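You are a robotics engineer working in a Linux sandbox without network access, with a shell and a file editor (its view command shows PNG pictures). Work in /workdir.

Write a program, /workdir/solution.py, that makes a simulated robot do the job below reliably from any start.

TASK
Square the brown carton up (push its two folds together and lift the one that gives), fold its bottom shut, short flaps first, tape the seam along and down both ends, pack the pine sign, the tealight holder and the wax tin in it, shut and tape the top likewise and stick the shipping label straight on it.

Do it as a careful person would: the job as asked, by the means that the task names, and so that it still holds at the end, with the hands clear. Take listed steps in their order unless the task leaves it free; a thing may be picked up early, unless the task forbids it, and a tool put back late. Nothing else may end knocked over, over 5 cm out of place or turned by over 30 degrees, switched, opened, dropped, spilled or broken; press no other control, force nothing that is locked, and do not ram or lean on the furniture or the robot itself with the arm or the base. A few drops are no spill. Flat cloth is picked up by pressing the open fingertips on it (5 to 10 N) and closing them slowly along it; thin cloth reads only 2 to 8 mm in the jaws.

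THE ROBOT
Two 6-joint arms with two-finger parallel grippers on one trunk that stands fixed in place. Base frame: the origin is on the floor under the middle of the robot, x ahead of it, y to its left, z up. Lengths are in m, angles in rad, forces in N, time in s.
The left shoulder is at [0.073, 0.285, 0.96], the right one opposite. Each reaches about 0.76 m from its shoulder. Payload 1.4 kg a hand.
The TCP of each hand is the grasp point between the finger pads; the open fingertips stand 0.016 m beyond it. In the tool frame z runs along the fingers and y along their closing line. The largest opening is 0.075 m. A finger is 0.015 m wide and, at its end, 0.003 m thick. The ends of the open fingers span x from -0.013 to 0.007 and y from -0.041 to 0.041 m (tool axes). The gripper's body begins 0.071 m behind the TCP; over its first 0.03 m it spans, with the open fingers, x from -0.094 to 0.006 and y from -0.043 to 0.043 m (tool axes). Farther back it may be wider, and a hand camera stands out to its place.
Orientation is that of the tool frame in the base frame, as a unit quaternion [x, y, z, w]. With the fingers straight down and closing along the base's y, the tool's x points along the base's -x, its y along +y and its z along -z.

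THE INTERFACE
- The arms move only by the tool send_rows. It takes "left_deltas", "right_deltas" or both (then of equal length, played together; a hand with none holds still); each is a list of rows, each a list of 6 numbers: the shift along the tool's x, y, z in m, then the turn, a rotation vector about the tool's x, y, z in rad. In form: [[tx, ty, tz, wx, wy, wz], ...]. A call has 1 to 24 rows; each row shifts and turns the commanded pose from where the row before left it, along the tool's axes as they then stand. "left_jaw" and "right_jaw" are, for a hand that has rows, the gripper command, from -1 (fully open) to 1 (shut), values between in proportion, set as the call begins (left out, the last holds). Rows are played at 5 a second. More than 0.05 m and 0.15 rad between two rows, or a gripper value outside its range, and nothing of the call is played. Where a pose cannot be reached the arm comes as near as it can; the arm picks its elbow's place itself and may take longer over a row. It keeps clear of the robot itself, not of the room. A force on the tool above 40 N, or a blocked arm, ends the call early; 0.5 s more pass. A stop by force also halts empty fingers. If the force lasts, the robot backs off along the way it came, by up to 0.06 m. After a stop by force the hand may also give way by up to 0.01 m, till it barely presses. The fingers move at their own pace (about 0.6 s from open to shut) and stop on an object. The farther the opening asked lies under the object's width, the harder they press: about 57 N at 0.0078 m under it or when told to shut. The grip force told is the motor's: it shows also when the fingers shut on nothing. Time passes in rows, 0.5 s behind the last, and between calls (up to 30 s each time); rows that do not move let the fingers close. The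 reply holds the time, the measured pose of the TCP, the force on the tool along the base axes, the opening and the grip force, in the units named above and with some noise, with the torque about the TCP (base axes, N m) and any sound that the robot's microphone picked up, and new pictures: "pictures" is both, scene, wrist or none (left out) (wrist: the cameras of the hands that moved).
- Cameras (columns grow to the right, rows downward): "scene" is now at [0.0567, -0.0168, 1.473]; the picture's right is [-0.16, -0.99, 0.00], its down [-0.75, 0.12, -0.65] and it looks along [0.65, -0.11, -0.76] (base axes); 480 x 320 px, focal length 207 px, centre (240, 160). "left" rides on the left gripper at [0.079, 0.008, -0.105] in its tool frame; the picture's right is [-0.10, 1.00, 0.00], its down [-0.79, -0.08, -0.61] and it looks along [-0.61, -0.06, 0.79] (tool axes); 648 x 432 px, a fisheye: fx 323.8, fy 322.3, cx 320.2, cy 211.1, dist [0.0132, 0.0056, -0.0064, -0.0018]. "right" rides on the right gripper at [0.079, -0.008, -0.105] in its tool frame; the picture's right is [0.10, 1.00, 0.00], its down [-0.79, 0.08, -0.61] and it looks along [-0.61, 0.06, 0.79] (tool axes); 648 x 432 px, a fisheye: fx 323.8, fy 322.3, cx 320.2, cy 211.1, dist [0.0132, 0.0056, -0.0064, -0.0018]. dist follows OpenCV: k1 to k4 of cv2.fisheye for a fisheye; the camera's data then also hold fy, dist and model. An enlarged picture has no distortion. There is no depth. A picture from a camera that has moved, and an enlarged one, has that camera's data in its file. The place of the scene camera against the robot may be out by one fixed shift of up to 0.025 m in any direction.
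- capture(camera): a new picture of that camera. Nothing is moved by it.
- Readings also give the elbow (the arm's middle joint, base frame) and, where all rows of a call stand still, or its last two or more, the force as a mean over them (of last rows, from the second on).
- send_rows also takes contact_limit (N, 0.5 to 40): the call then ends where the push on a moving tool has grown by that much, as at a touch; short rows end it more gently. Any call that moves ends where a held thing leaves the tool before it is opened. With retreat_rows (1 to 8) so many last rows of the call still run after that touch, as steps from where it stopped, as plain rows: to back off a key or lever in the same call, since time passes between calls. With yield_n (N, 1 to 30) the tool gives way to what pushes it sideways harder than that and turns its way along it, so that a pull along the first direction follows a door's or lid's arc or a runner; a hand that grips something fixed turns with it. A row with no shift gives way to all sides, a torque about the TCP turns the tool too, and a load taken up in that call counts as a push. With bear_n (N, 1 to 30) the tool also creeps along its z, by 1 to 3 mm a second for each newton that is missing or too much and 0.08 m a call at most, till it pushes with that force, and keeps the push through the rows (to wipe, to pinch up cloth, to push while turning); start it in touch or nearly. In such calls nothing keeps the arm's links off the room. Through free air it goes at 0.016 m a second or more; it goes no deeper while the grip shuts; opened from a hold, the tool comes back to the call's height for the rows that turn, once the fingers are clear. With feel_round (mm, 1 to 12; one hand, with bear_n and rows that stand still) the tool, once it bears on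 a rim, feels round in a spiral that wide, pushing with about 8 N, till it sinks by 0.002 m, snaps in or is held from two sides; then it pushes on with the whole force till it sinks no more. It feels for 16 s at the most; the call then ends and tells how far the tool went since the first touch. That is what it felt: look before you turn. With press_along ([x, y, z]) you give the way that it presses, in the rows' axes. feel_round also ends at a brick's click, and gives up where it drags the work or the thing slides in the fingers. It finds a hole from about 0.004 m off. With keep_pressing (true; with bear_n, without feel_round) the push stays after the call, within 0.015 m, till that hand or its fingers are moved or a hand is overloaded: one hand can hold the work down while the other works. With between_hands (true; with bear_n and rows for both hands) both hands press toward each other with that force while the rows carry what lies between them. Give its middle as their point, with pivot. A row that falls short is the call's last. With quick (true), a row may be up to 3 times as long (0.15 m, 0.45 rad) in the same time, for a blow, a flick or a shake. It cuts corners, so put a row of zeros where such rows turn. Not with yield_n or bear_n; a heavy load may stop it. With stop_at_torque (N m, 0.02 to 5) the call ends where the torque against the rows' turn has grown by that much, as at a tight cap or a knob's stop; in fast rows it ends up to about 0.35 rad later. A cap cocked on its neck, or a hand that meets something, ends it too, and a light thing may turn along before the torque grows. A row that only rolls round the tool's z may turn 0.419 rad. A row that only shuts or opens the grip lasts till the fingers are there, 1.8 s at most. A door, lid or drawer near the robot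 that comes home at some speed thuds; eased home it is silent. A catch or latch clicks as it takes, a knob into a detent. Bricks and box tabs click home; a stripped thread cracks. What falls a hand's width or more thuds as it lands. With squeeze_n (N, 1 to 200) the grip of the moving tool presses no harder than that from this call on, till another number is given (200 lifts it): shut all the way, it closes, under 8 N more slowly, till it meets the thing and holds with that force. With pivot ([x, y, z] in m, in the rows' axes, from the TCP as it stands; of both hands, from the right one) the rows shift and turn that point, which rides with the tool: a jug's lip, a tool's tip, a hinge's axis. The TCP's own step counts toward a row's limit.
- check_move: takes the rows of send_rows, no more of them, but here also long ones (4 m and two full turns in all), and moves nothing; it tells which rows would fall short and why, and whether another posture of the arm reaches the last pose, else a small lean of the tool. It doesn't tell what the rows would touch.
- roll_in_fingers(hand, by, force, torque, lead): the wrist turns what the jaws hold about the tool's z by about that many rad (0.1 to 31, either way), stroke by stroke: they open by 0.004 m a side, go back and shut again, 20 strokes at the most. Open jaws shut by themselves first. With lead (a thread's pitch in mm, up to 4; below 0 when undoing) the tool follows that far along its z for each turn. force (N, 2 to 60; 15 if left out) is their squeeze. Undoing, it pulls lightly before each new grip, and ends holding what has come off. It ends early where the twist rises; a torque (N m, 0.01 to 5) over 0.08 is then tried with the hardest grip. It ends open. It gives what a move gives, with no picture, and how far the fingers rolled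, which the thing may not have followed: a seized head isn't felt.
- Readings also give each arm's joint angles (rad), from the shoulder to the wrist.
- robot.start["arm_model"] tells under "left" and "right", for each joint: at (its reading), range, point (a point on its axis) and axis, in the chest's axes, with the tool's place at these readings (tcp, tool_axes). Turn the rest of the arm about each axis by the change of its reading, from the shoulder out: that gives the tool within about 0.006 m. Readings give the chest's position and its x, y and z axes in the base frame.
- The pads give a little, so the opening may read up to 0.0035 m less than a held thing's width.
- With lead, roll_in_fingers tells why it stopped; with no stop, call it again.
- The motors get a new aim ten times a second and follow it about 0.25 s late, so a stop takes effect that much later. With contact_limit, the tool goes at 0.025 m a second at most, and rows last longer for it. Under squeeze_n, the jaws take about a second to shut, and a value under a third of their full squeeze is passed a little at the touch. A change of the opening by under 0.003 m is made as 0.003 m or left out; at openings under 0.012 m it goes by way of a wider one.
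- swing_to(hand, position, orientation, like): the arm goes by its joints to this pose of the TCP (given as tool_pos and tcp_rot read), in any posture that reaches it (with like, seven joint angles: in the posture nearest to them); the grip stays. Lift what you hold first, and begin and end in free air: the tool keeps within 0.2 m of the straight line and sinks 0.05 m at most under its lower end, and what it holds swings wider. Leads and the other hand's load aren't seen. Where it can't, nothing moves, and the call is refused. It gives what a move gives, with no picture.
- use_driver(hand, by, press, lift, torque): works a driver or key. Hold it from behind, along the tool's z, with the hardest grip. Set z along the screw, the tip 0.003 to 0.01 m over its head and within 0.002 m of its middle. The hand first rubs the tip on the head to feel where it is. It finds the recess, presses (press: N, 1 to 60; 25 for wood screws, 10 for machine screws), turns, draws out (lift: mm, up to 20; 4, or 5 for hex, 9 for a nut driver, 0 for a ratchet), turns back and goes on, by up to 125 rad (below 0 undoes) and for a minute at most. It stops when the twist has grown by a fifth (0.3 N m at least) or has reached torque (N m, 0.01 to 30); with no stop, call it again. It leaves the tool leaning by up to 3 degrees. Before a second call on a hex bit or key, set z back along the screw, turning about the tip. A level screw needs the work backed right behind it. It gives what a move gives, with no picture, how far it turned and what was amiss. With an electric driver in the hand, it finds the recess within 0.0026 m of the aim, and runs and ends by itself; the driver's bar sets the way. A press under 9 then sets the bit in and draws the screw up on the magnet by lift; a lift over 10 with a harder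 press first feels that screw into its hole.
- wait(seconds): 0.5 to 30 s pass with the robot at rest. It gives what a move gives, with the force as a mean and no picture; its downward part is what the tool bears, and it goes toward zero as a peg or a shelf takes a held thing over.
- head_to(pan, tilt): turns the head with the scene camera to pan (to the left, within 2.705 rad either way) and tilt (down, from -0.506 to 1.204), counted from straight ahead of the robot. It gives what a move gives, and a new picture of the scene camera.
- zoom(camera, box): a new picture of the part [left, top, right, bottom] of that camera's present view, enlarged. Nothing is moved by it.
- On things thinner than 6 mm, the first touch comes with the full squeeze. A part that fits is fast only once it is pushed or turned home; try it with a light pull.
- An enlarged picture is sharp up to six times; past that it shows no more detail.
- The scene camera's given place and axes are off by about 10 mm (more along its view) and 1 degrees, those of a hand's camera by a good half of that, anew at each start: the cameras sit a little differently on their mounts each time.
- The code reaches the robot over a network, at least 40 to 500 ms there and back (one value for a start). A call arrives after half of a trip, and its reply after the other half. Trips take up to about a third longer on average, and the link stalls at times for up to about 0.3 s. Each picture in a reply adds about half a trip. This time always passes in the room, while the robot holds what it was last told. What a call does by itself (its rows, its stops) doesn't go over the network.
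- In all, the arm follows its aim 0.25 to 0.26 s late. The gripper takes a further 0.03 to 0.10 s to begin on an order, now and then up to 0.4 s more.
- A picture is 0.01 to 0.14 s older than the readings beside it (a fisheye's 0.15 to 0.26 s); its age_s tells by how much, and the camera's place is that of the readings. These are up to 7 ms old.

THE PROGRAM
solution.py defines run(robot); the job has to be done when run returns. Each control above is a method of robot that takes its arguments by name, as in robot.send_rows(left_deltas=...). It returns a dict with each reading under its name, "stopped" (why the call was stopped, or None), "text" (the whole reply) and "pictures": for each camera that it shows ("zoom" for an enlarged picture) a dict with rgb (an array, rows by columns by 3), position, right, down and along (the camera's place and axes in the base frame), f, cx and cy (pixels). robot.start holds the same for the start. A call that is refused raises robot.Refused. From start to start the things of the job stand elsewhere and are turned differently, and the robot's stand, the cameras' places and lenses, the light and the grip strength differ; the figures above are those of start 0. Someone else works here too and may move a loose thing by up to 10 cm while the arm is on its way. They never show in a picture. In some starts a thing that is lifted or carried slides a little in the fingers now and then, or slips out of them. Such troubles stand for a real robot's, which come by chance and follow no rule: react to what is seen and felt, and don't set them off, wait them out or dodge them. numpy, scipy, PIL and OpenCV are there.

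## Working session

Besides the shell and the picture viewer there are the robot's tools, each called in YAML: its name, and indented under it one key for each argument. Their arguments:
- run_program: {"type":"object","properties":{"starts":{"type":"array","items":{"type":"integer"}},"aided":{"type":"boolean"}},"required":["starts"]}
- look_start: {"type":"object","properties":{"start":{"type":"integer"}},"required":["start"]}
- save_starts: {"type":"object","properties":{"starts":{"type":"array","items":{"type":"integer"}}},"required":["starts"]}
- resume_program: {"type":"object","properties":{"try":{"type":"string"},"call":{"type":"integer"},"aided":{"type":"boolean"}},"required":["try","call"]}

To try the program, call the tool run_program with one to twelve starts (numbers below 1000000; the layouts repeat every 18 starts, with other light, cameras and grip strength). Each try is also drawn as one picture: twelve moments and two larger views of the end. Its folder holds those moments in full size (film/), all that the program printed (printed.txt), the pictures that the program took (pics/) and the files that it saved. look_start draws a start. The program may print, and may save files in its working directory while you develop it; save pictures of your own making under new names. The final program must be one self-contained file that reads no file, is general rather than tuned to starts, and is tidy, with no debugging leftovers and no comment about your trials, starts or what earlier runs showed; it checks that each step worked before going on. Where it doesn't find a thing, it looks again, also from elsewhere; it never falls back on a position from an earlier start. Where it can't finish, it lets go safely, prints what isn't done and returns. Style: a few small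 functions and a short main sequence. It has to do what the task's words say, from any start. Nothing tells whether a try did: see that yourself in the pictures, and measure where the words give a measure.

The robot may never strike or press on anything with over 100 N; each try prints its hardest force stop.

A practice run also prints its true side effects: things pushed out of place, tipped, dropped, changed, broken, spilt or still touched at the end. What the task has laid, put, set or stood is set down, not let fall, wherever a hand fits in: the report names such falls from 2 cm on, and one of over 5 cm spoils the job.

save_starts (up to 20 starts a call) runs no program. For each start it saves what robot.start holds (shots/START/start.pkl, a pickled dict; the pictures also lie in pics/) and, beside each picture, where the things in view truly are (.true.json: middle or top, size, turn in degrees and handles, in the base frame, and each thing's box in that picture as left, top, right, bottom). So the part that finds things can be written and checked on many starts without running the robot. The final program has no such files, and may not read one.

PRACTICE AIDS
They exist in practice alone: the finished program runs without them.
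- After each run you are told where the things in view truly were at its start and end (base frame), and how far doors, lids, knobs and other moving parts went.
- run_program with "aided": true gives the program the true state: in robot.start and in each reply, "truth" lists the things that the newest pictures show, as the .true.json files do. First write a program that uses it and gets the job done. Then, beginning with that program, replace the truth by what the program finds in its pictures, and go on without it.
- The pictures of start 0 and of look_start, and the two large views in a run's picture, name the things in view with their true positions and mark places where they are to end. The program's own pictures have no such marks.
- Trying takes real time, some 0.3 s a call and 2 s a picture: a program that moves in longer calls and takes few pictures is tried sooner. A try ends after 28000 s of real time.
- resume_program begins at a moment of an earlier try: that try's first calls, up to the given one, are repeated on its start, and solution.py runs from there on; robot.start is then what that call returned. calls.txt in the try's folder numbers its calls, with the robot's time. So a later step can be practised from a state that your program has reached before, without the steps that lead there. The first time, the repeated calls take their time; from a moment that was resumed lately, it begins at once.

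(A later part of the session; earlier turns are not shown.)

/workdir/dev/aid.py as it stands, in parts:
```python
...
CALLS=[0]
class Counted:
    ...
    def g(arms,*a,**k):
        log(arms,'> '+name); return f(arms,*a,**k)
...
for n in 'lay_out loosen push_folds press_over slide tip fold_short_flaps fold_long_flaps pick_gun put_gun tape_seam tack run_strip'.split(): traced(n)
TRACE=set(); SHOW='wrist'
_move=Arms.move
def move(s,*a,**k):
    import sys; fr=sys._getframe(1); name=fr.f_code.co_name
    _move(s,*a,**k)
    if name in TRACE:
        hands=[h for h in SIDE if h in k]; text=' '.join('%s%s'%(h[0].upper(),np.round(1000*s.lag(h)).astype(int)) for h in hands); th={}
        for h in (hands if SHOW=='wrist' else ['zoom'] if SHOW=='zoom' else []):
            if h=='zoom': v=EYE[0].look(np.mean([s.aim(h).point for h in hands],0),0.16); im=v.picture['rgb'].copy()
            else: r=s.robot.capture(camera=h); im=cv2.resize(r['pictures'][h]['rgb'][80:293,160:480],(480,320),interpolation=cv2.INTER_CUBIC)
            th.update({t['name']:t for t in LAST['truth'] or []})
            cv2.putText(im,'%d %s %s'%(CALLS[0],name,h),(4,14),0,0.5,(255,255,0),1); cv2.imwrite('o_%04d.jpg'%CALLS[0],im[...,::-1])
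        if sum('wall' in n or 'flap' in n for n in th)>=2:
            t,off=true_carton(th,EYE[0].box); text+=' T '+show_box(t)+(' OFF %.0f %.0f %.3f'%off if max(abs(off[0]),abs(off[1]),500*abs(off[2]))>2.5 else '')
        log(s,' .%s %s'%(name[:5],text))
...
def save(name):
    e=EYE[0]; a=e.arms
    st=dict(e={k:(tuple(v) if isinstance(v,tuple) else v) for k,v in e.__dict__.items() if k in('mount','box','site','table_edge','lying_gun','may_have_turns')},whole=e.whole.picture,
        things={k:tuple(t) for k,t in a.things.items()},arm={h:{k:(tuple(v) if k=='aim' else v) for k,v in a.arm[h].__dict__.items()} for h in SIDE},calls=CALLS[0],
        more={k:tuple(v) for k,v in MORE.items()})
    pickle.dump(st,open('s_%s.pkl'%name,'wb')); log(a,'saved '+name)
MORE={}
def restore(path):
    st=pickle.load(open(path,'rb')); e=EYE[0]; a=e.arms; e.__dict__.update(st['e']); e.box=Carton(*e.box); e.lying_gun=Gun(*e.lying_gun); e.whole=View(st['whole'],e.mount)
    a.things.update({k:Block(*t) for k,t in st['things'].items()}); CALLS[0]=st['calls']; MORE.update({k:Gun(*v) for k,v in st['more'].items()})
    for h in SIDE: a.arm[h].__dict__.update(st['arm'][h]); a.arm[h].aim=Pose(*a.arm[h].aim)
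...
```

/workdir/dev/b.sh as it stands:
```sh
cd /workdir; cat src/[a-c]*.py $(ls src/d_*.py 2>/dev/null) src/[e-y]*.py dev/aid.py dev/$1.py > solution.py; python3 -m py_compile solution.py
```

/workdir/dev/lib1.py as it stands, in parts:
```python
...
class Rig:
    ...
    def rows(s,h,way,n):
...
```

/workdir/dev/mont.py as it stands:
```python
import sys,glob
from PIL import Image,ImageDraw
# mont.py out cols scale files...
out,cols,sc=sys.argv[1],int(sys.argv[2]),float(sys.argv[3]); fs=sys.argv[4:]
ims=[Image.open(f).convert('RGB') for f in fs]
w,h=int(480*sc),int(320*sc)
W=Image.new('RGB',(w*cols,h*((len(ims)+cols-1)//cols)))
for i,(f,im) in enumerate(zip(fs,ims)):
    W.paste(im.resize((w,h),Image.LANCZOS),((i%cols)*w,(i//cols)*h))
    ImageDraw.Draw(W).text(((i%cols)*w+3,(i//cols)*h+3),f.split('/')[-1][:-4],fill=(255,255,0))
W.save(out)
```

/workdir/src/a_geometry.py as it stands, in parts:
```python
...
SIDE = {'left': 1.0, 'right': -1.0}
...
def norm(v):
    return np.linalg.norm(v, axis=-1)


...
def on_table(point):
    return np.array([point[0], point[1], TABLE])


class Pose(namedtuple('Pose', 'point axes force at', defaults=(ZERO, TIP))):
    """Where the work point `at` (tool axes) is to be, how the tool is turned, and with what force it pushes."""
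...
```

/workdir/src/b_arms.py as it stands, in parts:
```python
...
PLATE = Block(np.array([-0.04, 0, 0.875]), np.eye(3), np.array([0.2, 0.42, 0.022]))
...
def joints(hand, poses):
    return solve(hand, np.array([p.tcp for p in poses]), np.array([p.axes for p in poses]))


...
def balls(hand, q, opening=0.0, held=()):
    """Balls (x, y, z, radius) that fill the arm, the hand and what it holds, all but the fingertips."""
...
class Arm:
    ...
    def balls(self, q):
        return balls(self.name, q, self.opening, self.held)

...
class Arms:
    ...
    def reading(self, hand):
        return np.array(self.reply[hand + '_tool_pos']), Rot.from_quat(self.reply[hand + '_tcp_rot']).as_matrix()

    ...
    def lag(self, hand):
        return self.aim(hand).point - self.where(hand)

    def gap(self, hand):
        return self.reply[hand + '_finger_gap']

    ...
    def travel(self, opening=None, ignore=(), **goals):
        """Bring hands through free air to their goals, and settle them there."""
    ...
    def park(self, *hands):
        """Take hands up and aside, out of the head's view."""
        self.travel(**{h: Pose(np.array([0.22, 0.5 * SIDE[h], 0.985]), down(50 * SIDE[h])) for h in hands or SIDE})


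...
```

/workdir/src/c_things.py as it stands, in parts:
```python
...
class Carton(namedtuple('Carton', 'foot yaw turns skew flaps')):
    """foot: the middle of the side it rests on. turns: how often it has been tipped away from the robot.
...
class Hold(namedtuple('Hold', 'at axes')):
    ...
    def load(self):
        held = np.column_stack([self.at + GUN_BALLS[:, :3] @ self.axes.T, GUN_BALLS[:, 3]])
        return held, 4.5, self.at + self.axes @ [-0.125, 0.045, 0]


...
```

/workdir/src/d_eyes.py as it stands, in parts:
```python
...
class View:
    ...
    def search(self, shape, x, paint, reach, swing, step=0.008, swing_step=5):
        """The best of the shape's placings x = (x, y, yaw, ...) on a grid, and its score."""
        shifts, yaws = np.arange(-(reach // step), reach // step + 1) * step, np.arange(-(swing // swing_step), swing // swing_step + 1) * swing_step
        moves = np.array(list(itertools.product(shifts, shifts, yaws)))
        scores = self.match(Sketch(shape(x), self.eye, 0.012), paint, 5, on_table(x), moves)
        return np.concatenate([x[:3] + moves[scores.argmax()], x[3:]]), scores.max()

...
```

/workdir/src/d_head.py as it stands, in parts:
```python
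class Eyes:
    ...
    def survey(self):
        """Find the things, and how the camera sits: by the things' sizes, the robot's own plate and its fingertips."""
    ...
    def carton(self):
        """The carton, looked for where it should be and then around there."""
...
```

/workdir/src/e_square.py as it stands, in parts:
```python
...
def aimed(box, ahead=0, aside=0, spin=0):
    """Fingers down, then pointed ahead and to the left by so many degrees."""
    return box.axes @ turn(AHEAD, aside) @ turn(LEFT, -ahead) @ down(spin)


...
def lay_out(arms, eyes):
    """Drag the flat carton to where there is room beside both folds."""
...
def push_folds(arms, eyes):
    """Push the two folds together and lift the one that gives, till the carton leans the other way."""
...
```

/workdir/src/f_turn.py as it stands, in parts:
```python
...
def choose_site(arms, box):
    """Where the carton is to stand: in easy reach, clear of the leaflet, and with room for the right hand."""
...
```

run_program:
  starts: [1,14]
  aided: true

```text
start 1: the program ran to its end; ended at 122 s after 74 calls; force stops 1, the hardest at 40 N; side effects: order carton right is still touched; picture: runs/070_start1/film.png
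truly, at the start (base frame, m): pine sign middle [0.591, -0.479, 0.764], turned -143.0 degrees; brown carton inside top [0.385, 0.045, 0.818], turned -90.0 degrees; tealight holder middle [0.481, -0.409, 0.775], turned -149.0 degrees; wax tin middle [0.562, -0.354, 0.769], turned -145.0 degrees; shipping label middle [0.505, 0.407, 0.83], turned -90.0 degrees; brown carton left bottom flap middle [0.345, 0.075, 0.748], turned to 0.0 degrees (shut 90.0, open 0.0); brown carton front bottom flap middle [0.341, 0.045, 0.742], turned to 0.0 degrees (shut 90.0, open 0.0); brown carton left wall middle [0.43, 0.075, 0.748], turned to 2.0 degrees (shut 90.0, open 0.0); red tape gun middle [0.434, 0.267, 0.784], turned 0.0 degrees; brown carton left top flap middle [0.515, 0.075, 0.748], turned to 0.0 degrees (shut 90.0, open 0.0); brown carton back bottom flap middle [0.341, -0.105, 0.751], turned to 0.0 degrees (shut 90.0, open 0.0); brown carton front top flap middle [0.519, 0.045, 0.742], turned to 0.0 degrees (shut 90.0, open 0.0); brown carton back wall middle [0.43, -0.105, 0.751], turned to 178.0 degrees (shut 90.0, open 0.0); brown carton right bottom flap middle [0.345, -0.135, 0.744], turned to -0.0 degrees (shut 90.0, open 0.0); black work board middle [0.44, 0.335, 0.747], turned -90.0 degrees; brown carton right wall middle [0.43, -0.135, 0.744], turned to 2.0 degrees (shut 90.0, open 0.0)
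truly, at the end (base frame, m): brown carton middle [0.398, -0.041, 0.742], turned -96.0 degrees; pine sign middle [0.591, -0.479, 0.764], turned -143.0 degrees; brown carton inside top [0.353, -0.036, 0.819], turned -96.0 degrees; tealight holder middle [0.481, -0.409, 0.775], turned -149.0 degrees; wax tin middle [0.562, -0.354, 0.769], turned -145.0 degrees; shipping label middle [0.505, 0.407, 0.83], turned -90.0 degrees; brown carton left wall middle [0.41, 0.089, 0.815], turned to 108.0 degrees (shut 90.0, open 0.0); brown carton right wall middle [0.39, -0.124, 0.816], turned to 108.0 degrees (shut 90.0, open 0.0); brown carton left bottom flap middle [0.326, 0.097, 0.814], turned to 0.2 degrees (shut 90.0, open 0.0); brown carton left top flap middle [0.495, 0.081, 0.815], turned to -0.7 degrees (shut 90.0, open 0.0); brown carton back wall middle [0.402, 0.006, 0.888], turned to 72.0 degrees (shut 90.0, open 0.0); brown carton right bottom flap middle [0.305, -0.115, 0.815], turned to 0.4 degrees (shut 90.0, open 0.0); brown carton back bottom flap middle [0.314, 0.014, 0.888], turned to -0.1 degrees (shut 90.0, open 0.0); brown carton right top flap middle [0.474, -0.132, 0.816], turned to 0.4 degrees (shut 90.0, open 0.0); brown carton back top flap middle [0.49, -0.003, 0.889], turned to -0.1 degrees (shut 90.0, open 0.0); brown carton front bottom flap middle [0.31, -0.032, 0.742], turned to 0.8 degrees (shut 90.0, open 0.0)
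truly, parts that move: brown carton left bottom flap turns from 90 (shut) to 0 (open) degrees: 0 at the start, 0 to 0.4 on the way, 0.2 at the end; brown carton front bottom flap turns from 90 (shut) to 0 (open) degrees: 0 at the start, 0 to 0.8 on the way, 0.8 at the end; brown carton left wall turns from 90 (shut) to 0 (open) degrees: 2 at the start, 2 to 110.2 on the way, 108 at the end; brown carton left top flap turns from 90 (shut) to 0 (open) degrees: 0 at the start, -0.7 to 0 on the way, -0.7 at the end; brown carton back bottom flap turns from 90 (shut) to 0 (open) degrees: 0 at the start, -0.1 to 0 on the way, -0.1 at the end; brown carton front top flap turns from 90 (shut) to 0 (open) degrees: 0 at the start, 0 to 1.1 on the way, 1.1 at the end; brown carton back wall turns from 90 (shut) to 0 (open) degrees: 178 at the start, 69.8 to 178 on the way, 72 at the end; brown carton right bottom flap turns from 90 (shut) to 0 (open) degrees: -0 at the start, -0 to 0.4 on the way, 0.4 at the end
   6 #8 BOX 0 (0.425 0.032) y1 a-3 ?
  18 #13 tips [3. 5.]
  26 #19 BOX 0 (0.429 0.044) y-0 a2 ?
site [0.388 0.03 ] stand [0.315 0.197] -80 edge 0.246
  26 #20 > pick_gun
  38 #26 > put_gun
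  57 #34 saved a
  57 #35 > lay_out
  68 #44 BOX 0 (0.396 0.052) y1 a2
  68 #44 > loosen
  77 #50  .pin_l L[-2  1  0] T 0 (0.398 0.052) y1 a2
  79 #52  .pin_l L[-2  3 -4] T 0 (0.398 0.052) y1 a2
  80 #54  .pin_l L[-1  3 -1] T 0 (0.398 0.052) y1 a2
  82 #56  .pin_l L[-1  2 -2] T 0 (0.409 0.049) y-2 a2
  85 #58  .pin_l L[1 3 1] T 0 (0.410 0.049) y-2 a2
  85 #59 BOX 0 (0.402 0.050) y-4 a7 TRUE 0 (0.410 0.049) y-2 a2
  97 #64 BOX 0 (0.405 0.067) y-7 a7 TRUE 0 (0.412 0.067) y-6 a2
  97 #64 > push_folds
  97 #65 BOX 0 (0.406 0.067) y-7 a6 TRUE 0 (0.412 0.067) y-6 a2
  97 #66 BOX 0 (0.410 0.066) y-6 a3
 106 #70  .push_ L[-1  1 -2] R[ 1  1 -1] T 0 (0.412 0.066) y-6 a2
 119 #73 TROUBLE the arm was stopped: stopped in row 10 (left hand): the force on the tool passed its limit at 40 N (the readings are from after the stop); the commanded pose is now the measured one

start 14: the program ran to its end; ended at 86 s after 47 calls; force stops 0; side effects: none; picture: runs/070_start14/film.png
truly, at the start (base frame, m): pine sign middle [0.267, -0.421, 0.764], turned 57.0 degrees; brown carton inside top [0.285, -0.005, 0.818], turned -90.0 degrees; tealight holder middle [0.394, -0.45, 0.775], turned 51.0 degrees; wax tin middle [0.337, -0.53, 0.769], turned 55.0 degrees; shipping label middle [0.405, 0.357, 0.83], turned -90.0 degrees; brown carton left bottom flap middle [0.245, 0.025, 0.748], turned to 0.0 degrees (shut 90.0, open 0.0); brown carton left wall middle [0.33, 0.025, 0.748], turned to 2.0 degrees (shut 90.0, open 0.0); brown carton front bottom flap middle [0.241, -0.005, 0.742], turned to 0.0 degrees (shut 90.0, open 0.0); brown carton left top flap middle [0.415, 0.025, 0.748], turned to 0.0 degrees (shut 90.0, open 0.0); brown carton front top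 flap middle [0.419, -0.005, 0.742], turned to 0.0 degrees (shut 90.0, open 0.0); brown carton right bottom flap middle [0.245, -0.185, 0.744], turned to -0.0 degrees (shut 90.0, open 0.0); brown carton back bottom flap middle [0.241, -0.155, 0.751], turned to 0.0 degrees (shut 90.0, open 0.0); red tape gun middle [0.333, 0.217, 0.784], turned 0.0 degrees; brown carton back wall middle [0.33, -0.155, 0.751], turned to 178.0 degrees (shut 90.0, open 0.0); red work board middle [0.324, -0.462, 0.747], turned 55.0 degrees; brown carton back top flap middle [0.419, -0.155, 0.751], turned to 0.0 degrees (shut 90.0, open 0.0)
truly, at the end (base frame, m): pine sign middle [0.267, -0.421, 0.764], turned 57.0 degrees; brown carton inside top [0.297, 0.013, 0.818], turned -88.0 degrees; tealight holder middle [0.394, -0.45, 0.775], turned 51.0 degrees; wax tin middle [0.337, -0.53, 0.769], turned 55.0 degrees; shipping label middle [0.405, 0.357, 0.83], turned -90.0 degrees; brown carton left bottom flap middle [0.256, 0.042, 0.748], turned to 0.1 degrees (shut 90.0, open 0.0); brown carton front bottom flap middle [0.253, 0.011, 0.742], turned to 0.1 degrees (shut 90.0, open 0.0); brown carton left wall middle [0.341, 0.045, 0.748], turned to 2.0 degrees (shut 90.0, open 0.0); brown carton right wall middle [0.349, -0.165, 0.744], turned to 2.0 degrees (shut 90.0, open 0.0); brown carton right bottom flap middle [0.264, -0.168, 0.744], turned to 0.1 degrees (shut 90.0, open 0.0); brown carton back wall middle [0.348, -0.135, 0.751], turned to 178.0 degrees (shut 90.0, open 0.0); brown carton back bottom flap middle [0.259, -0.138, 0.751], turned to 0.0 degrees (shut 90.0, open 0.0); brown carton back top flap middle [0.437, -0.131, 0.751], turned to 0.0 degrees (shut 90.0,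 open 0.0); brown carton left top flap middle [0.426, 0.048, 0.748], turned to 0.0 degrees (shut 90.0, open 0.0); brown carton front top flap middle [0.431, 0.019, 0.742], turned to 0.0 degrees (shut 90.0, open 0.0); red work board middle [0.324, -0.462, 0.747], turned 55.0 degrees
truly, parts that move: brown carton left bottom flap turns from 90 (shut) to 0 (open) degrees: 0 at the start, 0 to 0.1 on the way, 0.1 at the end; brown carton left wall turns from 90 (shut) to 0 (open) degrees: 2 at the start, 2 to 2 on the way, 2 at the end; brown carton front bottom flap turns from 90 (shut) to 0 (open) degrees: 0 at the start, 0 to 0.1 on the way, 0.1 at the end; brown carton left top flap turns from 90 (shut) to 0 (open) degrees: 0 at the start, 0 to 0 on the way, 0 at the end; brown carton front top flap turns from 90 (shut) to 0 (open) degrees: 0 at the start, 0 to 0 on the way, 0 at the end; brown carton right bottom flap turns from 90 (shut) to 0 (open) degrees: -0 at the start, -0 to 0.1 on the way, 0.1 at the end; brown carton back bottom flap turns from 90 (shut) to 0 (open) degrees: 0 at the start, 0 to 0 on the way, 0 at the end; brown carton back wall turns from 90 (shut) to 0 (open) degrees: 178 at the start, 178 to 178 on the way, 178 at the end
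   6 #8 BOX 0 (0.328 -0.002) y0 a1 ?
  21 #13 tips [-5. -4.]
  30 #19 BOX 0 (0.330 -0.008) y-0 a2 ?
site [ 0.35 -0.01] stand [0.257 0.145] -80 edge 0.194
  30 #20 > pick_gun
  43 #26 > put_gun
  64 #34 saved a
  64 #35 > lay_out
  77 #44 BOX 0 (0.340 0.012) y2 a4
  77 #44 > loosen
     #46 left hand  row 18 (row 18: the arm would meet the robot's body; short by 0.004 m and 0.017 rad)
  83 #46 TROUBLE the arm was stopped: out of reach
```

```bash
cd /workdir && ls runs/070_start1/film && python3 dev/mont.py pics/a.png 2 1 $(ls runs/070_start1/film/* | tail -4) && tail -8 runs/070_start1/calls.txt
```

```text
00_0s.png
01_7s.png
02_15s.png
03_27s.png
04_38s.png
05_54s.png
06_62s.png
07_76s.png
08_87s.png
09_102s.png
10_119s.png
11_122s.png
67 102.2 s send_rows
68 102.3 s zoom
69 105.7 s send_rows
70 105.7 s zoom
71 111.2 s send_rows
72 116.6 s send_rows
73 119.1 s send_rows
74 121.8 s head_to
```

View /workdir/pics/a.png

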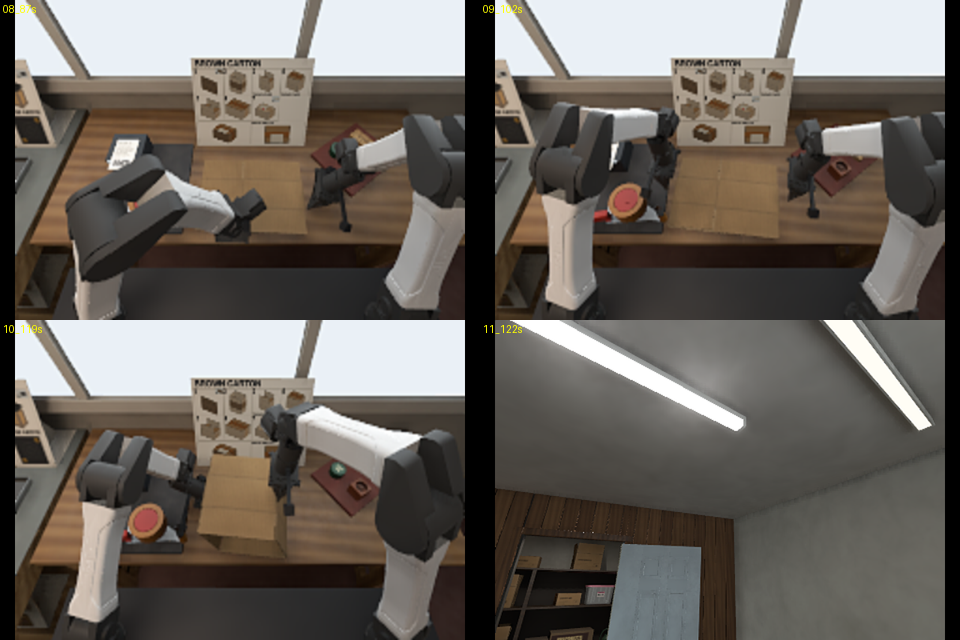

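```bash
cd /workdir && python3 - <<'EOF'
s=open('dev/aid.py').read()
s=s.replace("text=' '.join('%s%s'%(h[0].upper(),np.round(1000*s.lag(h)).astype(int)) for h in hands)","text=' '.join('%s%s%s'%(h[0].upper(),fmt(1000*s.lag(h)),'F'+fmt(s.reply[h+'_force']) if FORCES else '') for h in hands)")
s=s.replace("TRACE=set(); SHOW='wrist'","TRACE=set(); SHOW='wrist'; FORCES=False; SPLIT=0\ndef fmt(v): return '('+' '.join('%d'%round(k) for k in v)+')'")
s=s.replace("""    _move(s,*a,**k)
    if name in TRACE:
""","""    n=min([len(k[h]) if isinstance(k[h],list) else 1 for h in SIDE if h in k])
    if name in TRACE and SPLIT and n>SPLIT:
        for i in range(0,n,SPLIT): traced_move(s,name,*a,**{**k,'rest':k.get('rest',0) if i+SPLIT>=n else 0,**{h:k[h][i:i+SPLIT] for h in SIDE if h in k}})
    else: traced_move(s,name,*a,**k)
def traced_move(s,name,*a,**k):
    _move(s,*a,**k)
    if name in TRACE:
""")
s=s.replace("def restore(path):\n    st=pickle.load(open(path,'rb'));","def restore(name,run):\n    import glob; p=np.array(EYE[0].arms.reading('left')[0])\n    st=min((pickle.load(open(f,'rb')) for f in glob.glob('/workdir/runs/%s_*/s_%s.pkl'%(run,name))),key=lambda st:abs(st.get('time',0)-EYE[0].arms.reply['time'])+norm(st['arm']['left']['aim'][0]-p));")
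s=s.replace("calls=CALLS[0],\n","calls=CALLS[0],time=a.reply['time'],\n")
open('dev/aid.py','w').write(s)
EOF
cat > dev/m2.py <<'EOF'
TRACE={'push_folds','press_over'}; SHOW='zoom'; FORCES=True; SPLIT=1
def main(arms,eyes):
    arms.park(); eyes.survey(); eyes.site=choose_site(arms,eyes.box)
    lay_out(arms,eyes); push_folds(arms,eyes); eyes.carton()
EOF
sh dev/b.sh m2 && echo ok
```

```text
ok
```

run_program:
  starts: [1,14,4]
  aided: true

```text
start 1: the program ran to its end; ended at 76 s after 64 calls; force stops 1, the hardest at 40 N; side effects: none; picture: runs/071_start1/film.png
truly, at the start (base frame, m): pine sign middle [0.591, -0.479, 0.764], turned -143.0 degrees; brown carton inside top [0.385, 0.045, 0.818], turned -90.0 degrees; tealight holder middle [0.481, -0.409, 0.775], turned -149.0 degrees; wax tin middle [0.562, -0.354, 0.769], turned -145.0 degrees; shipping label middle [0.505, 0.407, 0.83], turned -90.0 degrees; brown carton left bottom flap middle [0.345, 0.075, 0.748], turned to 0.0 degrees (shut 90.0, open 0.0); brown carton front bottom flap middle [0.341, 0.045, 0.742], turned to 0.0 degrees (shut 90.0, open 0.0); brown carton left wall middle [0.43, 0.075, 0.748], turned to 2.0 degrees (shut 90.0, open 0.0); red tape gun middle [0.434, 0.267, 0.784], turned 0.0 degrees; brown carton left top flap middle [0.515, 0.075, 0.748], turned to 0.0 degrees (shut 90.0, open 0.0); brown carton back bottom flap middle [0.341, -0.105, 0.751], turned to 0.0 degrees (shut 90.0, open 0.0); brown carton front top flap middle [0.519, 0.045, 0.742], turned to 0.0 degrees (shut 90.0, open 0.0); brown carton back wall middle [0.43, -0.105, 0.751], turned to 178.0 degrees (shut 90.0, open 0.0); brown carton right bottom flap middle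 [0.345, -0.135, 0.744], turned to -0.0 degrees (shut 90.0, open 0.0); black work board middle [0.44, 0.335, 0.747], turned -90.0 degrees; brown carton right wall middle [0.43, -0.135, 0.744], turned to 2.0 degrees (shut 90.0, open 0.0)
truly, at the end (base frame, m): pine sign middle [0.591, -0.479, 0.764], turned -143.0 degrees; brown carton inside top [0.358, -0.034, 0.82], turned -93.0 degrees; tealight holder middle [0.481, -0.409, 0.775], turned -149.0 degrees; wax tin middle [0.562, -0.354, 0.769], turned -145.0 degrees; shipping label middle [0.505, 0.407, 0.83], turned -90.0 degrees; brown carton left wall middle [0.406, -0.007, 0.75], turned to 2.0 degrees (shut 90.0, open 0.0); brown carton left bottom flap middle [0.321, -0.003, 0.749], turned to -0.7 degrees (shut 90.0, open 0.0); brown carton left top flap middle [0.491, -0.01, 0.752], turned to 0.2 degrees (shut 90.0, open 0.0); brown carton front bottom flap middle [0.316, -0.033, 0.743], turned to 1.2 degrees (shut 90.0, open 0.0); brown carton back wall middle [0.398, -0.187, 0.755], turned to 178.0 degrees (shut 90.0, open 0.0); brown carton front top flap middle [0.493, -0.041, 0.746], turned to 0.1 degrees (shut 90.0, open 0.0); brown carton back bottom flap middle [0.309, -0.183, 0.753], turned to -0.1 degrees (shut 90.0, open 0.0); brown carton back top flap middle [0.486, -0.19, 0.758], turned to -1.4 degrees (shut 90.0, open 0.0); red tape gun middle [0.434, 0.267, 0.784], turned 0.0 degrees; black work board middle [0.44, 0.335, 0.747], turned -90.0 degrees; red work board middle [0.551, -0.422, 0.747], turned -145.0 degrees
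truly, parts that move: brown carton left bottom flap turns from 90 (shut) to 0 (open) degrees: 0 at the start, -0.7 to 0 on the way, -0.7 at the end; brown carton front bottom flap turns from 90 (shut) to 0 (open) degrees: 0 at the start, 0 to 1.2 on the way, 1.2 at the end; brown carton left wall turns from 90 (shut) to 0 (open) degrees: 2 at the start, 2 to 2.2 on the way, 2 at the end; brown carton left top flap turns from 90 (shut) to 0 (open) degrees: 0 at the start, 0 to 0.2 on the way, 0.2 at the end; brown carton back bottom flap turns from 90 (shut) to 0 (open) degrees: 0 at the start, -0.1 to 0 on the way, -0.1 at the end; brown carton front top flap turns from 90 (shut) to 0 (open) degrees: 0 at the start, 0 to 0.4 on the way, 0.1 at the end; brown carton back wall turns from 90 (shut) to 0 (open) degrees: 178 at the start, 177.8 to 178.1 on the way, 178 at the end; brown carton right bottom flap turns from 90 (shut) to 0 (open) degrees: -0 at the start, -0 to 0.5 on the way, 0.5 at the end
   6 #8 BOX 0 (0.425 0.032) y1 a-3 ?
  19 #13 tips [3. 5.]
  26 #19 BOX 0 (0.429 0.044) y-0 a2 ?
  26 #19 > lay_out
  40 #28 BOX 0 (0.391 0.048) y0 a9 TRUE 0 (0.397 0.050) y0 a2
  40 #28 > push_folds
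  40 #29 BOX 0 (0.395 0.050) y0 a3
  47 #34  .push_ L(1 0 -1)F(2 0 4) R(2 0 -1)F(1 2 3) T 0 (0.397 0.050) y1 a2
  49 #36  .push_ L(2 -4 -1)F(-9 5 2) R(0 3 0)F(-6 -3 1) T 0 (0.397 0.050) y1 a2
  51 #38  .push_ L(-1 7 -2)F(7 3 3) R(3 -11 6)F(-1 -6 -5) T 0 (0.397 0.053) y-0 a2
  53 #40  .push_ L(-1 7 -2)F(3 3 2) R(1 2 9)F(-1 -8 -5) T 0 (0.398 0.054) y0 a2 OFF 0 -9 0.027
  54 #42  .push_ L(-1 6 -2)F(7 2 1) R(3 20 10)F(-1 -11 -3) T 0 (0.397 0.056) y-0 a2 OFF 0 -13 0.042
  56 #44  .push_ L(-1 5 -2)F(7 0 2) R(6 41 3)F(-8 -16 2) T 0 (0.396 0.059) y-1 a2 OFF 1 -19 0.058
  57 #46  .push_ L(0 -11 7)F(-1 10 -5) R(8 32 5)F(5 -6 2) T 0 (0.396 0.059) y-1 a2 OFF 1 -19 0.058
  60 #48  .push_ L(2 -27 7)F(-9 14 0) R(6 20 6)F(8 -4 2) T 0 (0.396 -0.006) y-1 a2 OFF 0 -19 0.059
  62 #50  .push_ L(1 -62 7)F(7 13 13) R(2 11 9)F(-1 -2 -4) T 0 (0.398 -0.008) y0 a2 OFF 1 -20 0.063
  63 #52  .push_ L(1 -61 7)F(5 18 14) R(5 35 1)F(-6 -13 0) T 0 (0.397 -0.006) y-1 a2 OFF 1 -22 0.069
  65 #54  .push_ L(1 -60 8)F(2 23 19) R(6 57 -7)F(-8 -16 3) T 0 (0.396 -0.004) y-1 a2 OFF 1 -23 0.072
  66 #56  .push_ L(0 -56 8)F(-2 28 20) R(0 85 -12)F(-8 -23 6) T 0 (0.400 -0.007) y-0 a2 OFF 1 -23 0.072
  68 #58  .push_ L(0 -52 8)F(-2 32 20) R(6 115 -22)F(-6 -28 9) T 0 (0.398 -0.010) y-1 a2 OFF 1 -22 0.070
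  70 #60  .push_ L(-5 -48 6)F(-3 22 10) R(21 80 -14)F(7 -9 7) T 0 (0.398 -0.017) y-5 a2 OFF 1 -24 0.074
  71 #62  .push_ L(-6 -50 6)F(-5 24 12) R(15 45 -4)F(8 -3 4) T 0 (0.400 -0.018) y-4 a2 OFF 1 -23 0.071
  73 #63 TROUBLE the arm was stopped: stopped in row 4 (left hand): the force on the tool passed its limit at 40 N (the readings are from after the stop); the commanded pose is now the measured one

start 14: the program ran to its end; ended at 93 s after 71 calls; force stops 0; side effects: none; picture: runs/071_start14/film.png
truly, at the start (base frame, m): pine sign middle [0.267, -0.421, 0.764], turned 57.0 degrees; brown carton inside top [0.285, -0.005, 0.818], turned -90.0 degrees; tealight holder middle [0.394, -0.45, 0.775], turned 51.0 degrees; wax tin middle [0.337, -0.53, 0.769], turned 55.0 degrees; shipping label middle [0.405, 0.357, 0.83], turned -90.0 degrees; brown carton left bottom flap middle [0.245, 0.025, 0.748], turned to 0.0 degrees (shut 90.0, open 0.0); brown carton left wall middle [0.33, 0.025, 0.748], turned to 2.0 degrees (shut 90.0, open 0.0); brown carton front bottom flap middle [0.241, -0.005, 0.742], turned to 0.0 degrees (shut 90.0, open 0.0); brown carton left top flap middle [0.415, 0.025, 0.748], turned to 0.0 degrees (shut 90.0, open 0.0); brown carton front top flap middle [0.419, -0.005, 0.742], turned to 0.0 degrees (shut 90.0, open 0.0); brown carton right bottom flap middle [0.245, -0.185, 0.744], turned to -0.0 degrees (shut 90.0, open 0.0); brown carton back bottom flap middle [0.241, -0.155, 0.751], turned to 0.0 degrees (shut 90.0, open 0.0); red tape gun middle [0.333, 0.217, 0.784], turned 0.0 degrees; brown carton back wall middle [0.33, -0.155, 0.751], turned to 178.0 degrees (shut 90.0, open 0.0); red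 work board middle [0.324, -0.462, 0.747], turned 55.0 degrees; brown carton back top flap middle [0.419, -0.155, 0.751], turned to 0.0 degrees (shut 90.0, open 0.0)
truly, at the end (base frame, m): pine sign middle [0.267, -0.421, 0.764], turned 57.0 degrees; brown carton inside top [0.308, -0.044, 0.818], turned -89.0 degrees; tealight holder middle [0.394, -0.45, 0.775], turned 51.0 degrees; wax tin middle [0.337, -0.53, 0.769], turned 55.0 degrees; shipping label middle [0.405, 0.357, 0.83], turned -90.0 degrees; brown carton left wall middle [0.352, -0.013, 0.748], turned to 2.0 degrees (shut 90.0, open 0.0); brown carton left bottom flap middle [0.267, -0.015, 0.748], turned to 0.0 degrees (shut 90.0, open 0.0); brown carton front bottom flap middle [0.264, -0.045, 0.742], turned to 0.1 degrees (shut 90.0, open 0.0); brown carton left top flap middle [0.437, -0.012, 0.748], turned to 0.0 degrees (shut 90.0, open 0.0); brown carton front top flap middle [0.441, -0.042, 0.742], turned to 0.0 degrees (shut 90.0, open 0.0); red tape gun middle [0.333, 0.217, 0.784], turned 0.0 degrees; red work board middle [0.324, -0.462, 0.747], turned 55.0 degrees; brown carton right wall middle [0.355, -0.224, 0.744], turned to 2.0 degrees (shut 90.0, open 0.0); brown carton back wall middle [0.355, -0.193, 0.751], turned to 178.0 degrees (shut 90.0, open 0.0); brown carton right bottom flap middle [0.271, -0.225, 0.744], turned to 0.1 degrees (shut 90.0, open 0.0); brown carton back bottom flap middle [0.266, -0.195, 0.751], turned to 0.0 degrees (shut 90.0, open 0.0)
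truly, parts that move: brown carton left bottom flap turns from 90 (shut) to 0 (open) degrees: 0 at the start, 0 to 0 on the way, 0 at the end; brown carton left wall turns from 90 (shut) to 0 (open) degrees: 2 at the start, 2 to 2 on the way, 2 at the end; brown carton front bottom flap turns from 90 (shut) to 0 (open) degrees: 0 at the start, 0 to 0.1 on the way, 0.1 at the end; brown carton left top flap turns from 90 (shut) to 0 (open) degrees: 0 at the start, 0 to 0 on the way, 0 at the end; brown carton front top flap turns from 90 (shut) to 0 (open) degrees: 0 at the start, 0 to 0.1 on the way, 0 at the end; brown carton right bottom flap turns from 90 (shut) to 0 (open) degrees: -0 at the start, -0 to 0.1 on the way, 0.1 at the end; brown carton back bottom flap turns from 90 (shut) to 0 (open) degrees: 0 at the start, 0 to 0 on the way, 0 at the end; brown carton back wall turns from 90 (shut) to 0 (open) degrees: 178 at the start, 178 to 178 on the way, 178 at the end
   6 #8 BOX 0 (0.328 -0.002) y0 a1 ?
  21 #13 tips [-6. -5.]
  30 #19 BOX 0 (0.330 -0.008) y-0 a2 ?
  30 #19 > lay_out
  46 #28 BOX 0 (0.345 0.012) y-0 a4
  46 #28 > push_folds
  54 #34  .push_ L(1 0 -1)F(-1 -2 7) R(2 3 1)F(0 1 4) T 0 (0.348 0.014) y0 a2
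  56 #36  .push_ L(2 -9 -2)F(-6 6 3) R(3 3 2)F(0 -1 3) T 0 (0.348 0.014) y0 a2
  58 #38  .push_ L(-3 18 -3)F(6 0 2) R(2 -30 -2)F(-1 -2 -4) T 0 (0.352 0.001) y-0 a2
  60 #40  .push_ L(-8 29 -4)F(3 0 0) R(-1 -37 0)F(0 -1 -5) T 0 (0.355 -0.008) y-1 a2
  62 #42  .push_ L(-8 28 -4)F(2 -1 0) R(-4 -33 3)F(1 -2 -4) T 0 (0.355 -0.009) y-1 a2
  65 #44  .push_ L(-9 27 -4)F(6 -3 -1) R(-5 -30 5)F(-4 -3 -1) T 0 (0.355 -0.009) y-1 a2
  66 #46  .push_ L(-7 19 1)F(0 2 -4) R(-2 -26 6)F(7 4 -1) T 0 (0.355 -0.017) y-1 a2
  70 #48  .push_ L(-11 25 -12)F(-6 6 2) R(2 -23 7)F(8 2 -2) T 0 (0.356 -0.021) y-1 a2
  72 #50  .push_ L(-3 13 -8)F(2 -1 3) R(2 -19 6)F(-1 1 -5) T 0 (0.353 -0.044) y1 a2
  73 #52  .push_ L(-5 15 -10)F(6 -4 -1) R(0 -17 4)F(-6 -2 -2) T 0 (0.353 -0.044) y1 a2
  75 #54  .push_ L(-3 10 -10)F(1 -1 3) R(-2 -16 3)F(-7 -3 -1) T 0 (0.353 -0.043) y1 a2
  77 #56  .push_ L(-1 7 -10)F(1 -1 5) R(-2 -16 3)F(-7 -4 -1) T 0 (0.353 -0.043) y1 a2
  80 #58  .push_ L(-1 7 -10)F(1 -1 5) R(-2 -16 3)F(-8 -4 0) T 0 (0.353 -0.043) y1 a2
  81 #60  .push_ L(-1 6 -10)F(-1 0 0) R(2 -4 5)F(8 4 -1) T 0 (0.353 -0.043) y1 a2
  83 #62  .push_ L(-1 4 -9)F(-2 2 2) R(3 -4 4)F(7 3 -1) T 0 (0.353 -0.043) y1 a2
  85 #64  .push_ L(-1 2 -9)F(-4 5 6) R(3 -3 5)F(8 2 0) T 0 (0.353 -0.043) y1 a2
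  87 #66  .push_ L(-2 1 -9)F(-4 5 6) R(2 -4 1)F(0 1 4) T 0 (0.353 -0.044) y1 a2
  89 #68  .push_ L(6 -1 4)F(5 -3 -5) R(-1 -5 5)F(0 1 -5) T 0 (0.352 -0.043) y1 a2
  89 #69 BOX 0 (0.349 -0.115) y1 a82 TRUE 0 (0.352 -0.043) y1 a2 Q 1.00 0.05 0.67
  89 #70 BOX 0 (0.353 -0.087) y0 a1 TRUE 0 (0.352 -0.043) y1 a2

start 4: the program ran to its end; ended at 103 s after 66 calls; force stops 1, the hardest at 40 N; side effects: order carton is still touched; order carton back is still touched; picture: runs/071_start4/film.png
truly, at the start (base frame, m): pine sign middle [0.517, -0.491, 0.764], turned -33.0 degrees; brown carton inside top [0.453, -0.12, 0.818], turned -94.0 degrees; tealight holder middle [0.49, -0.618, 0.775], turned -39.0 degrees; wax tin middle [0.409, -0.562, 0.769], turned -35.0 degrees; shipping label middle [0.588, 0.34, 0.83], turned -95.0 degrees; brown carton left bottom flap middle [0.415, -0.087, 0.748], turned to 0.0 degrees (shut 90.0, open 0.0); brown carton front bottom flap middle [0.409, -0.117, 0.742], turned to 0.0 degrees (shut 90.0, open 0.0); brown carton left wall middle [0.499, -0.093, 0.748], turned to 2.0 degrees (shut 90.0, open 0.0); brown carton back bottom flap middle [0.399, -0.266, 0.751], turned to 0.0 degrees (shut 90.0, open 0.0); red work board middle [0.477, -0.548, 0.747], turned -35.0 degrees; brown carton right bottom flap middle [0.4, -0.297, 0.744], turned to -0.0 degrees (shut 90.0, open 0.0); brown carton left top flap middle [0.584, -0.099, 0.748], turned to 0.0 degrees (shut 90.0, open 0.0); brown carton back wall middle [0.487, -0.272, 0.751], turned to 178.0 degrees (shut 90.0, open 0.0); red tape gun middle [0.504, 0.207, 0.784], turned -5.0 degrees; black work board middle [0.516, 0.274, 0.747], turned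 -95.0 degrees
truly, at the end (base frame, m): pine sign middle [0.517, -0.491, 0.764], turned -33.0 degrees; brown carton inside top [0.417, -0.055, 0.852], turned -94.0 degrees; tealight holder middle [0.49, -0.618, 0.775], turned -39.0 degrees; wax tin middle [0.409, -0.562, 0.769], turned -35.0 degrees; shipping label middle [0.588, 0.34, 0.83], turned -95.0 degrees; brown carton left wall middle [0.461, -0.054, 0.775], turned to 2.2 degrees (shut 90.0, open 0.0); brown carton right wall middle [0.447, -0.252, 0.845], turned to 2.2 degrees (shut 90.0, open 0.0); brown carton right bottom flap middle [0.362, -0.245, 0.846], turned to 0.0 degrees (shut 90.0, open 0.0); brown carton left bottom flap middle [0.376, -0.048, 0.777], turned to 0.0 degrees (shut 90.0, open 0.0); brown carton back wall middle [0.449, -0.221, 0.84], turned to 177.8 degrees (shut 90.0, open 0.0); brown carton left top flap middle [0.545, -0.06, 0.773], turned to 0.0 degrees (shut 90.0, open 0.0); brown carton back bottom flap middle [0.361, -0.215, 0.842], turned to 0.0 degrees (shut 90.0, open 0.0); brown carton front bottom flap middle [0.37, -0.078, 0.781], turned to 0.1 degrees (shut 90.0, open 0.0); brown carton front top flap middle [0.547, -0.091, 0.778], turned to 0.2 degrees (shut 90.0, open 0.0); brown carton back top flap middle [0.538, -0.228, 0.838], turned to 0.0 degrees (shut 90.0, open 0.0); red tape gun middle [0.504, 0.207, 0.784], turned -5.0 degrees
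truly, parts that move: brown carton left bottom flap turns from 90 (shut) to 0 (open) degrees: 0 at the start, 0 to 0 on the way, 0 at the end; brown carton front bottom flap turns from 90 (shut) to 0 (open) degrees: 0 at the start, 0 to 0.1 on the way, 0.1 at the end; brown carton left wall turns from 90 (shut) to 0 (open) degrees: 2 at the start, 2 to 2.2 on the way, 2.2 at the end; brown carton back bottom flap turns from 90 (shut) to 0 (open) degrees: 0 at the start, 0 to 0 on the way, 0 at the end; brown carton right bottom flap turns from 90 (shut) to 0 (open) degrees: -0 at the start, -0 to -0 on the way, 0 at the end; brown carton left top flap turns from 90 (shut) to 0 (open) degrees: 0 at the start, 0 to 0 on the way, 0 at the end; brown carton back wall turns from 90 (shut) to 0 (open) degrees: 178 at the start, 177.8 to 178 on the way, 177.8 at the end; brown carton back top flap turns from 90 (shut) to 0 (open) degrees: 0 at the start, 0 to 0 on the way, 0 at the end
   6 #8 BOX 0 (0.495 -0.130) y-4 a-1 ?
     #9 REACH left [ 0.44  -0.165  0.84 ] [-0.8  0.8  1.9 -0.7 -0.2 -2.1] [-0.03]
     #11 REACH left [ 0.44  -0.165  0.84 ] [-0.8  0.8  1.9 -0.7 -0.2 -2.1] [-0.03]
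  23 #13 tips [5. 0.]
  32 #19 BOX 0 (0.500 -0.126) y-4 a1 ?
  32 #19 > lay_out
  54 #29 BOX 0 (0.530 -0.107) y-1 a-0 TRUE 0 (0.451 -0.001) y-1 a2 Q 0.79 0.03 0.32
  54 #30 BOX 0 (0.452 -0.003) y-2 a4
  54 #30 > push_folds
  64 #36  .push_ L(0 0 -2)F(3 -1 5) R(1 0 -2)F(0 1 3) T 0 (0.451 -0.001) y-1 a2
  67 #38  .push_ L(-2 -4 -3)F(-10 5 3) R(-1 2 0)F(0 -2 4) T 0 (0.451 -0.001) y-1 a2
  69 #40  .push_ L(-2 4 -4)F(10 2 3) R(5 -11 11)F(-1 -6 -5) T 0 (0.452 -0.001) y-2 a2
  72 #42  .push_ L(-2 4 -3)F(5 3 2) R(4 2 11)F(-1 -9 -4) T 0 (0.452 0.000) y-2 a2 OFF -0 -8 0.026
  74 #44  .push_ L(-3 3 -3)F(9 0 3) R(4 19 11)F(-1 -11 -2) T 0 (0.452 0.002) y-2 a2 OFF 0 -13 0.042
  76 #46  .push_ L(-2 3 -3)F(9 1 2) R(3 41 7)F(-8 -16 2) T 0 (0.452 0.005) y-1 a2 OFF 0 -18 0.057
  78 #48  .push_ L(0 -17 6)F(-8 12 -4) R(7 31 8)F(8 -6 2) T 0 (0.450 0.008) y-1 a2 OFF 1 -18 0.057
  82 #50  .push_ L(-3 -33 6)F(-8 16 2) R(5 17 9)F(10 -6 3) T 0 (0.451 -0.057) y-2 a2 OFF 1 -19 0.058
  84 #52  .push_ L(-5 -64 6)F(11 11 12) R(4 13 12)F(0 -5 -3) T 0 (0.452 -0.066) y-2 a2 OFF 1 -20 0.063
  86 #54  .push_ L(-6 -57 7)F(8 14 8) R(6 42 6)F(-6 -13 0) T 0 (0.452 -0.066) y-2 a2 OFF 0 -22 0.067
  88 #56  .push_ L(-6 -55 7)F(7 18 9) R(3 62 -6)F(-9 -16 2) T 0 (0.453 -0.064) y-2 a2 OFF -0 -23 0.074
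  91 #58  .push_ L(-6 -54 9)F(-2 22 12) R(0 84 -17)F(-9 -21 6) T 0 (0.454 -0.062) y-1 a2 OFF -1 -24 0.076
  93 #60  .push_ L(-6 -51 9)F(-2 25 14) R(-4 114 -25)F(-8 -27 9) T 0 (0.456 -0.063) y-0 a2 OFF -1 -23 0.074
  95 #62  .push_ L(-9 -51 8)F(-3 19 7) R(12 78 -12)F(9 -11 6) T 0 (0.453 -0.068) y-4 a2 OFF 0 -24 0.074
  98 #64  .push_ L(-9 -53 8)F(-5 20 8) R(19 44 -1)F(10 -6 4) T 0 (0.451 -0.070) y-5 a2 OFF 2 -22 0.071
 100 #65 TROUBLE the arm was stopped: stopped in row 4 (left hand): the force on the tool passed its limit at 40 N (the readings are from after the stop); the commanded pose is now the measured one
```

```bash
cd /workdir && cat > dev/m2.py <<'EOF'
import re
def main(arms,eyes):
    arms.park(); box=Carton(on_table([0.35,0]),0,0,2,(0,0,0,0)); robot=arms.robot
    arms.travel(left=Pose(np.array([0.33,0.02,0.84]),aimed(box,5,-5,-90)),opening=0)
    for z in (0.745,0.775):
      for lean,aside,spin in ((14,-5,-90),(7,-5,-90),(0,-5,-90),(14,-25,-90),(14,15,-90),(14,-40,-90),(10,-5,-60),(10,-5,-120),(10,-5,0),(0,-5,0)):
        P=[Pose(np.array([x,0.02,z]),aimed(box,lean,aside,spin)) for x in np.arange(0.30,0.16,-0.006)]
        p,R=arms.arm['left'].command; rows=[]
        for q in P:
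            rows.append([float(v) for v in (*(R.T@(q.tcp-p)),*Rot.from_matrix(R.T@q.axes).as_rotvec())]); p,R=q.tcp,q.axes
        t=robot.check_move(left_deltas=rows)['text']; m=re.search(r'rows? (\d+)',t); k=int(m.group(1))-1 if m else None
        if (lean,aside,z)==(14,-5,0.745): print(t[:400])
        if k is None: print(z,lean,aside,spin,'all'); continue
        b=balls('left',joints('left',[P[k]])[0][0]); g=PLATE.gap(b[:,:3])-b[:,3]
        print(z,lean,aside,spin,'first short x %.3f'%P[k].point[0],'model gap %.3f ball %d'%(g.min(),g.argmin()),'body' in t)
EOF
sh dev/b.sh m2 && echo ok
```

```text
ok
```

run_program:
  starts: [6]

```text
start 6: the program ran to its end; ended at 25 s after 26 calls; force stops 0; side effects: none; picture: runs/072_start6/film.png
truly, at the start (base frame, m): pine sign middle [0.513, -0.523, 0.764], turned -168.0 degrees; brown carton inside top [0.466, 0.028, 0.818], turned -107.0 degrees; tealight holder middle [0.442, -0.414, 0.775], turned -174.0 degrees; wax tin middle [0.538, -0.396, 0.769], turned -170.0 degrees; shipping label middle [0.646, 0.452, 0.83], turned -87.0 degrees; brown carton left bottom flap middle [0.436, 0.069, 0.748], turned to 0.0 degrees (shut 90.0, open 0.0); brown carton front bottom flap middle [0.424, 0.041, 0.742], turned to 0.0 degrees (shut 90.0, open 0.0); brown carton back bottom flap middle [0.38, -0.102, 0.751], turned to 0.0 degrees (shut 90.0, open 0.0); brown carton left wall middle [0.518, 0.044, 0.748], turned to 2.0 degrees (shut 90.0, open 0.0); brown carton back wall middle [0.464, -0.128, 0.751], turned to 178.0 degrees (shut 90.0, open 0.0); brown carton left top flap middle [0.599, 0.019, 0.748], turned to 0.0 degrees (shut 90.0, open 0.0); brown carton back top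 flap middle [0.549, -0.154, 0.751], turned to 0.0 degrees (shut 90.0, open 0.0); brown carton front top flap middle [0.594, -0.011, 0.742], turned to 0.0 degrees (shut 90.0, open 0.0); red tape gun middle [0.582, 0.309, 0.784], turned 3.0 degrees; black work board middle [0.585, 0.377, 0.747], turned -87.0 degrees; red work board middle [0.5, -0.454, 0.747], turned -170.0 degrees
truly, at the end (base frame, m): pine sign middle [0.513, -0.523, 0.764], turned -168.0 degrees; brown carton inside top [0.466, 0.028, 0.818], turned -107.0 degrees; tealight holder middle [0.442, -0.414, 0.775], turned -174.0 degrees; wax tin middle [0.538, -0.396, 0.769], turned -170.0 degrees; shipping label middle [0.646, 0.452, 0.83], turned -87.0 degrees; brown carton front bottom flap middle [0.424, 0.041, 0.742], turned to 0.0 degrees (shut 90.0, open 0.0); brown carton left bottom flap middle [0.436, 0.069, 0.748], turned to 0.0 degrees (shut 90.0, open 0.0); brown carton back bottom flap middle [0.38, -0.102, 0.751], turned to 0.0 degrees (shut 90.0, open 0.0); brown carton right bottom flap middle [0.374, -0.132, 0.744], turned to -0.0 degrees (shut 90.0, open 0.0); brown carton left wall middle [0.518, 0.044, 0.748], turned to 2.0 degrees (shut 90.0, open 0.0); brown carton back wall middle [0.464, -0.128, 0.751], turned to 178.0 degrees (shut 90.0, open 0.0); brown carton right wall middle [0.456, -0.157, 0.744], turned to 2.0 degrees (shut 90.0, open 0.0); brown carton left top flap middle [0.599, 0.019, 0.748], turned to 0.0 degrees (shut 90.0, open 0.0); brown carton front top flap middle [0.594, -0.011, 0.742], turned to 0.0 degrees (shut 90.0, open 0.0); brown carton back top flap middle [0.549, -0.154, 0.751], turned to 0.0 degrees (shut 90.0, open 0.0); brown carton right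 top flap middle [0.537, -0.182, 0.744], turned to -0.0 degrees (shut 90.0, open 0.0)
truly, parts that move: brown carton left bottom flap turns from 90 (shut) to 0 (open) degrees: 0 at the start, 0 to 0 on the way, 0 at the end; brown carton front bottom flap turns from 90 (shut) to 0 (open) degrees: 0 at the start, 0 to 0 on the way, 0 at the end; brown carton back bottom flap turns from 90 (shut) to 0 (open) degrees: 0 at the start, 0 to 0 on the way, 0 at the end; brown carton left wall turns from 90 (shut) to 0 (open) degrees: 2 at the start, 2 to 2 on the way, 2 at the end; brown carton back wall turns from 90 (shut) to 0 (open) degrees: 178 at the start, 178 to 178 on the way, 178 at the end; brown carton left top flap turns from 90 (shut) to 0 (open) degrees: 0 at the start, 0 to 0 on the way, 0 at the end; brown carton back top flap turns from 90 (shut) to 0 (open) degrees: 0 at the start, 0 to 0 on the way, 0 at the end; brown carton front top flap turns from 90 (shut) to 0 (open) degrees: 0 at the start, 0 to 0 on the way, 0 at the end
left hand would fall short: row 14, 15, 16, 17, 18, 19, 20, 21, 22, 23, 24 (row 14: the arm would meet the robot's body; short by 0.009 m and 0.0 rad; no clear posture reaches the last pose from here)
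0.745 14 -5 -90 first short x 0.222 model gap -0.003 ball 11 True
0.745 7 -5 -90 first short x 0.216 model gap -0.005 ball 11 True
0.745 0 -5 -90 first short x 0.204 model gap -0.007 ball 11 True
0.745 14 -25 -90 first short x 0.222 model gap -0.012 ball 11 True
0.745 14 15 -90 first short x 0.228 model gap -0.005 ball 23 True
0.745 14 -40 -90 first short x 0.222 model gap -0.012 ball 11 True
0.745 10 -5 -60 first short x 0.228 model gap -0.020 ball 20 True
0.745 10 -5 -120 first short x 0.252 model gap 0.002 ball 11 True
0.745 10 -5 0 first short x 0.282 model gap -0.009 ball 20 True
0.745 0 -5 0 first short x 0.168 model gap -0.042 ball 20 True
0.775 14 -5 -90 first short x 0.222 model gap -0.012 ball 11 True
0.775 7 -5 -90 first short x 0.210 model gap -0.013 ball 11 True
0.775 0 -5 -90 first short x 0.198 model gap -0.013 ball 11 True
0.775 14 -25 -90 first short x 0.216 model gap -0.018 ball 11 True
0.775 14 15 -90 first short x 0.228 model gap -0.006 ball 17 True
0.775 14 -40 -90 first short x 0.222 model gap -0.012 ball 11 True
0.775 10 -5 -60 first short x 0.210 model gap -0.033 ball 20 True
0.775 10 -5 -120 first short x 0.252 model gap -0.009 ball 11 True
0.775 10 -5 0 first short x 0.180 model gap -0.034 ball 20 True
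0.775 0 -5 0 first short x 0.168 model gap -0.016 ball 20 True
```

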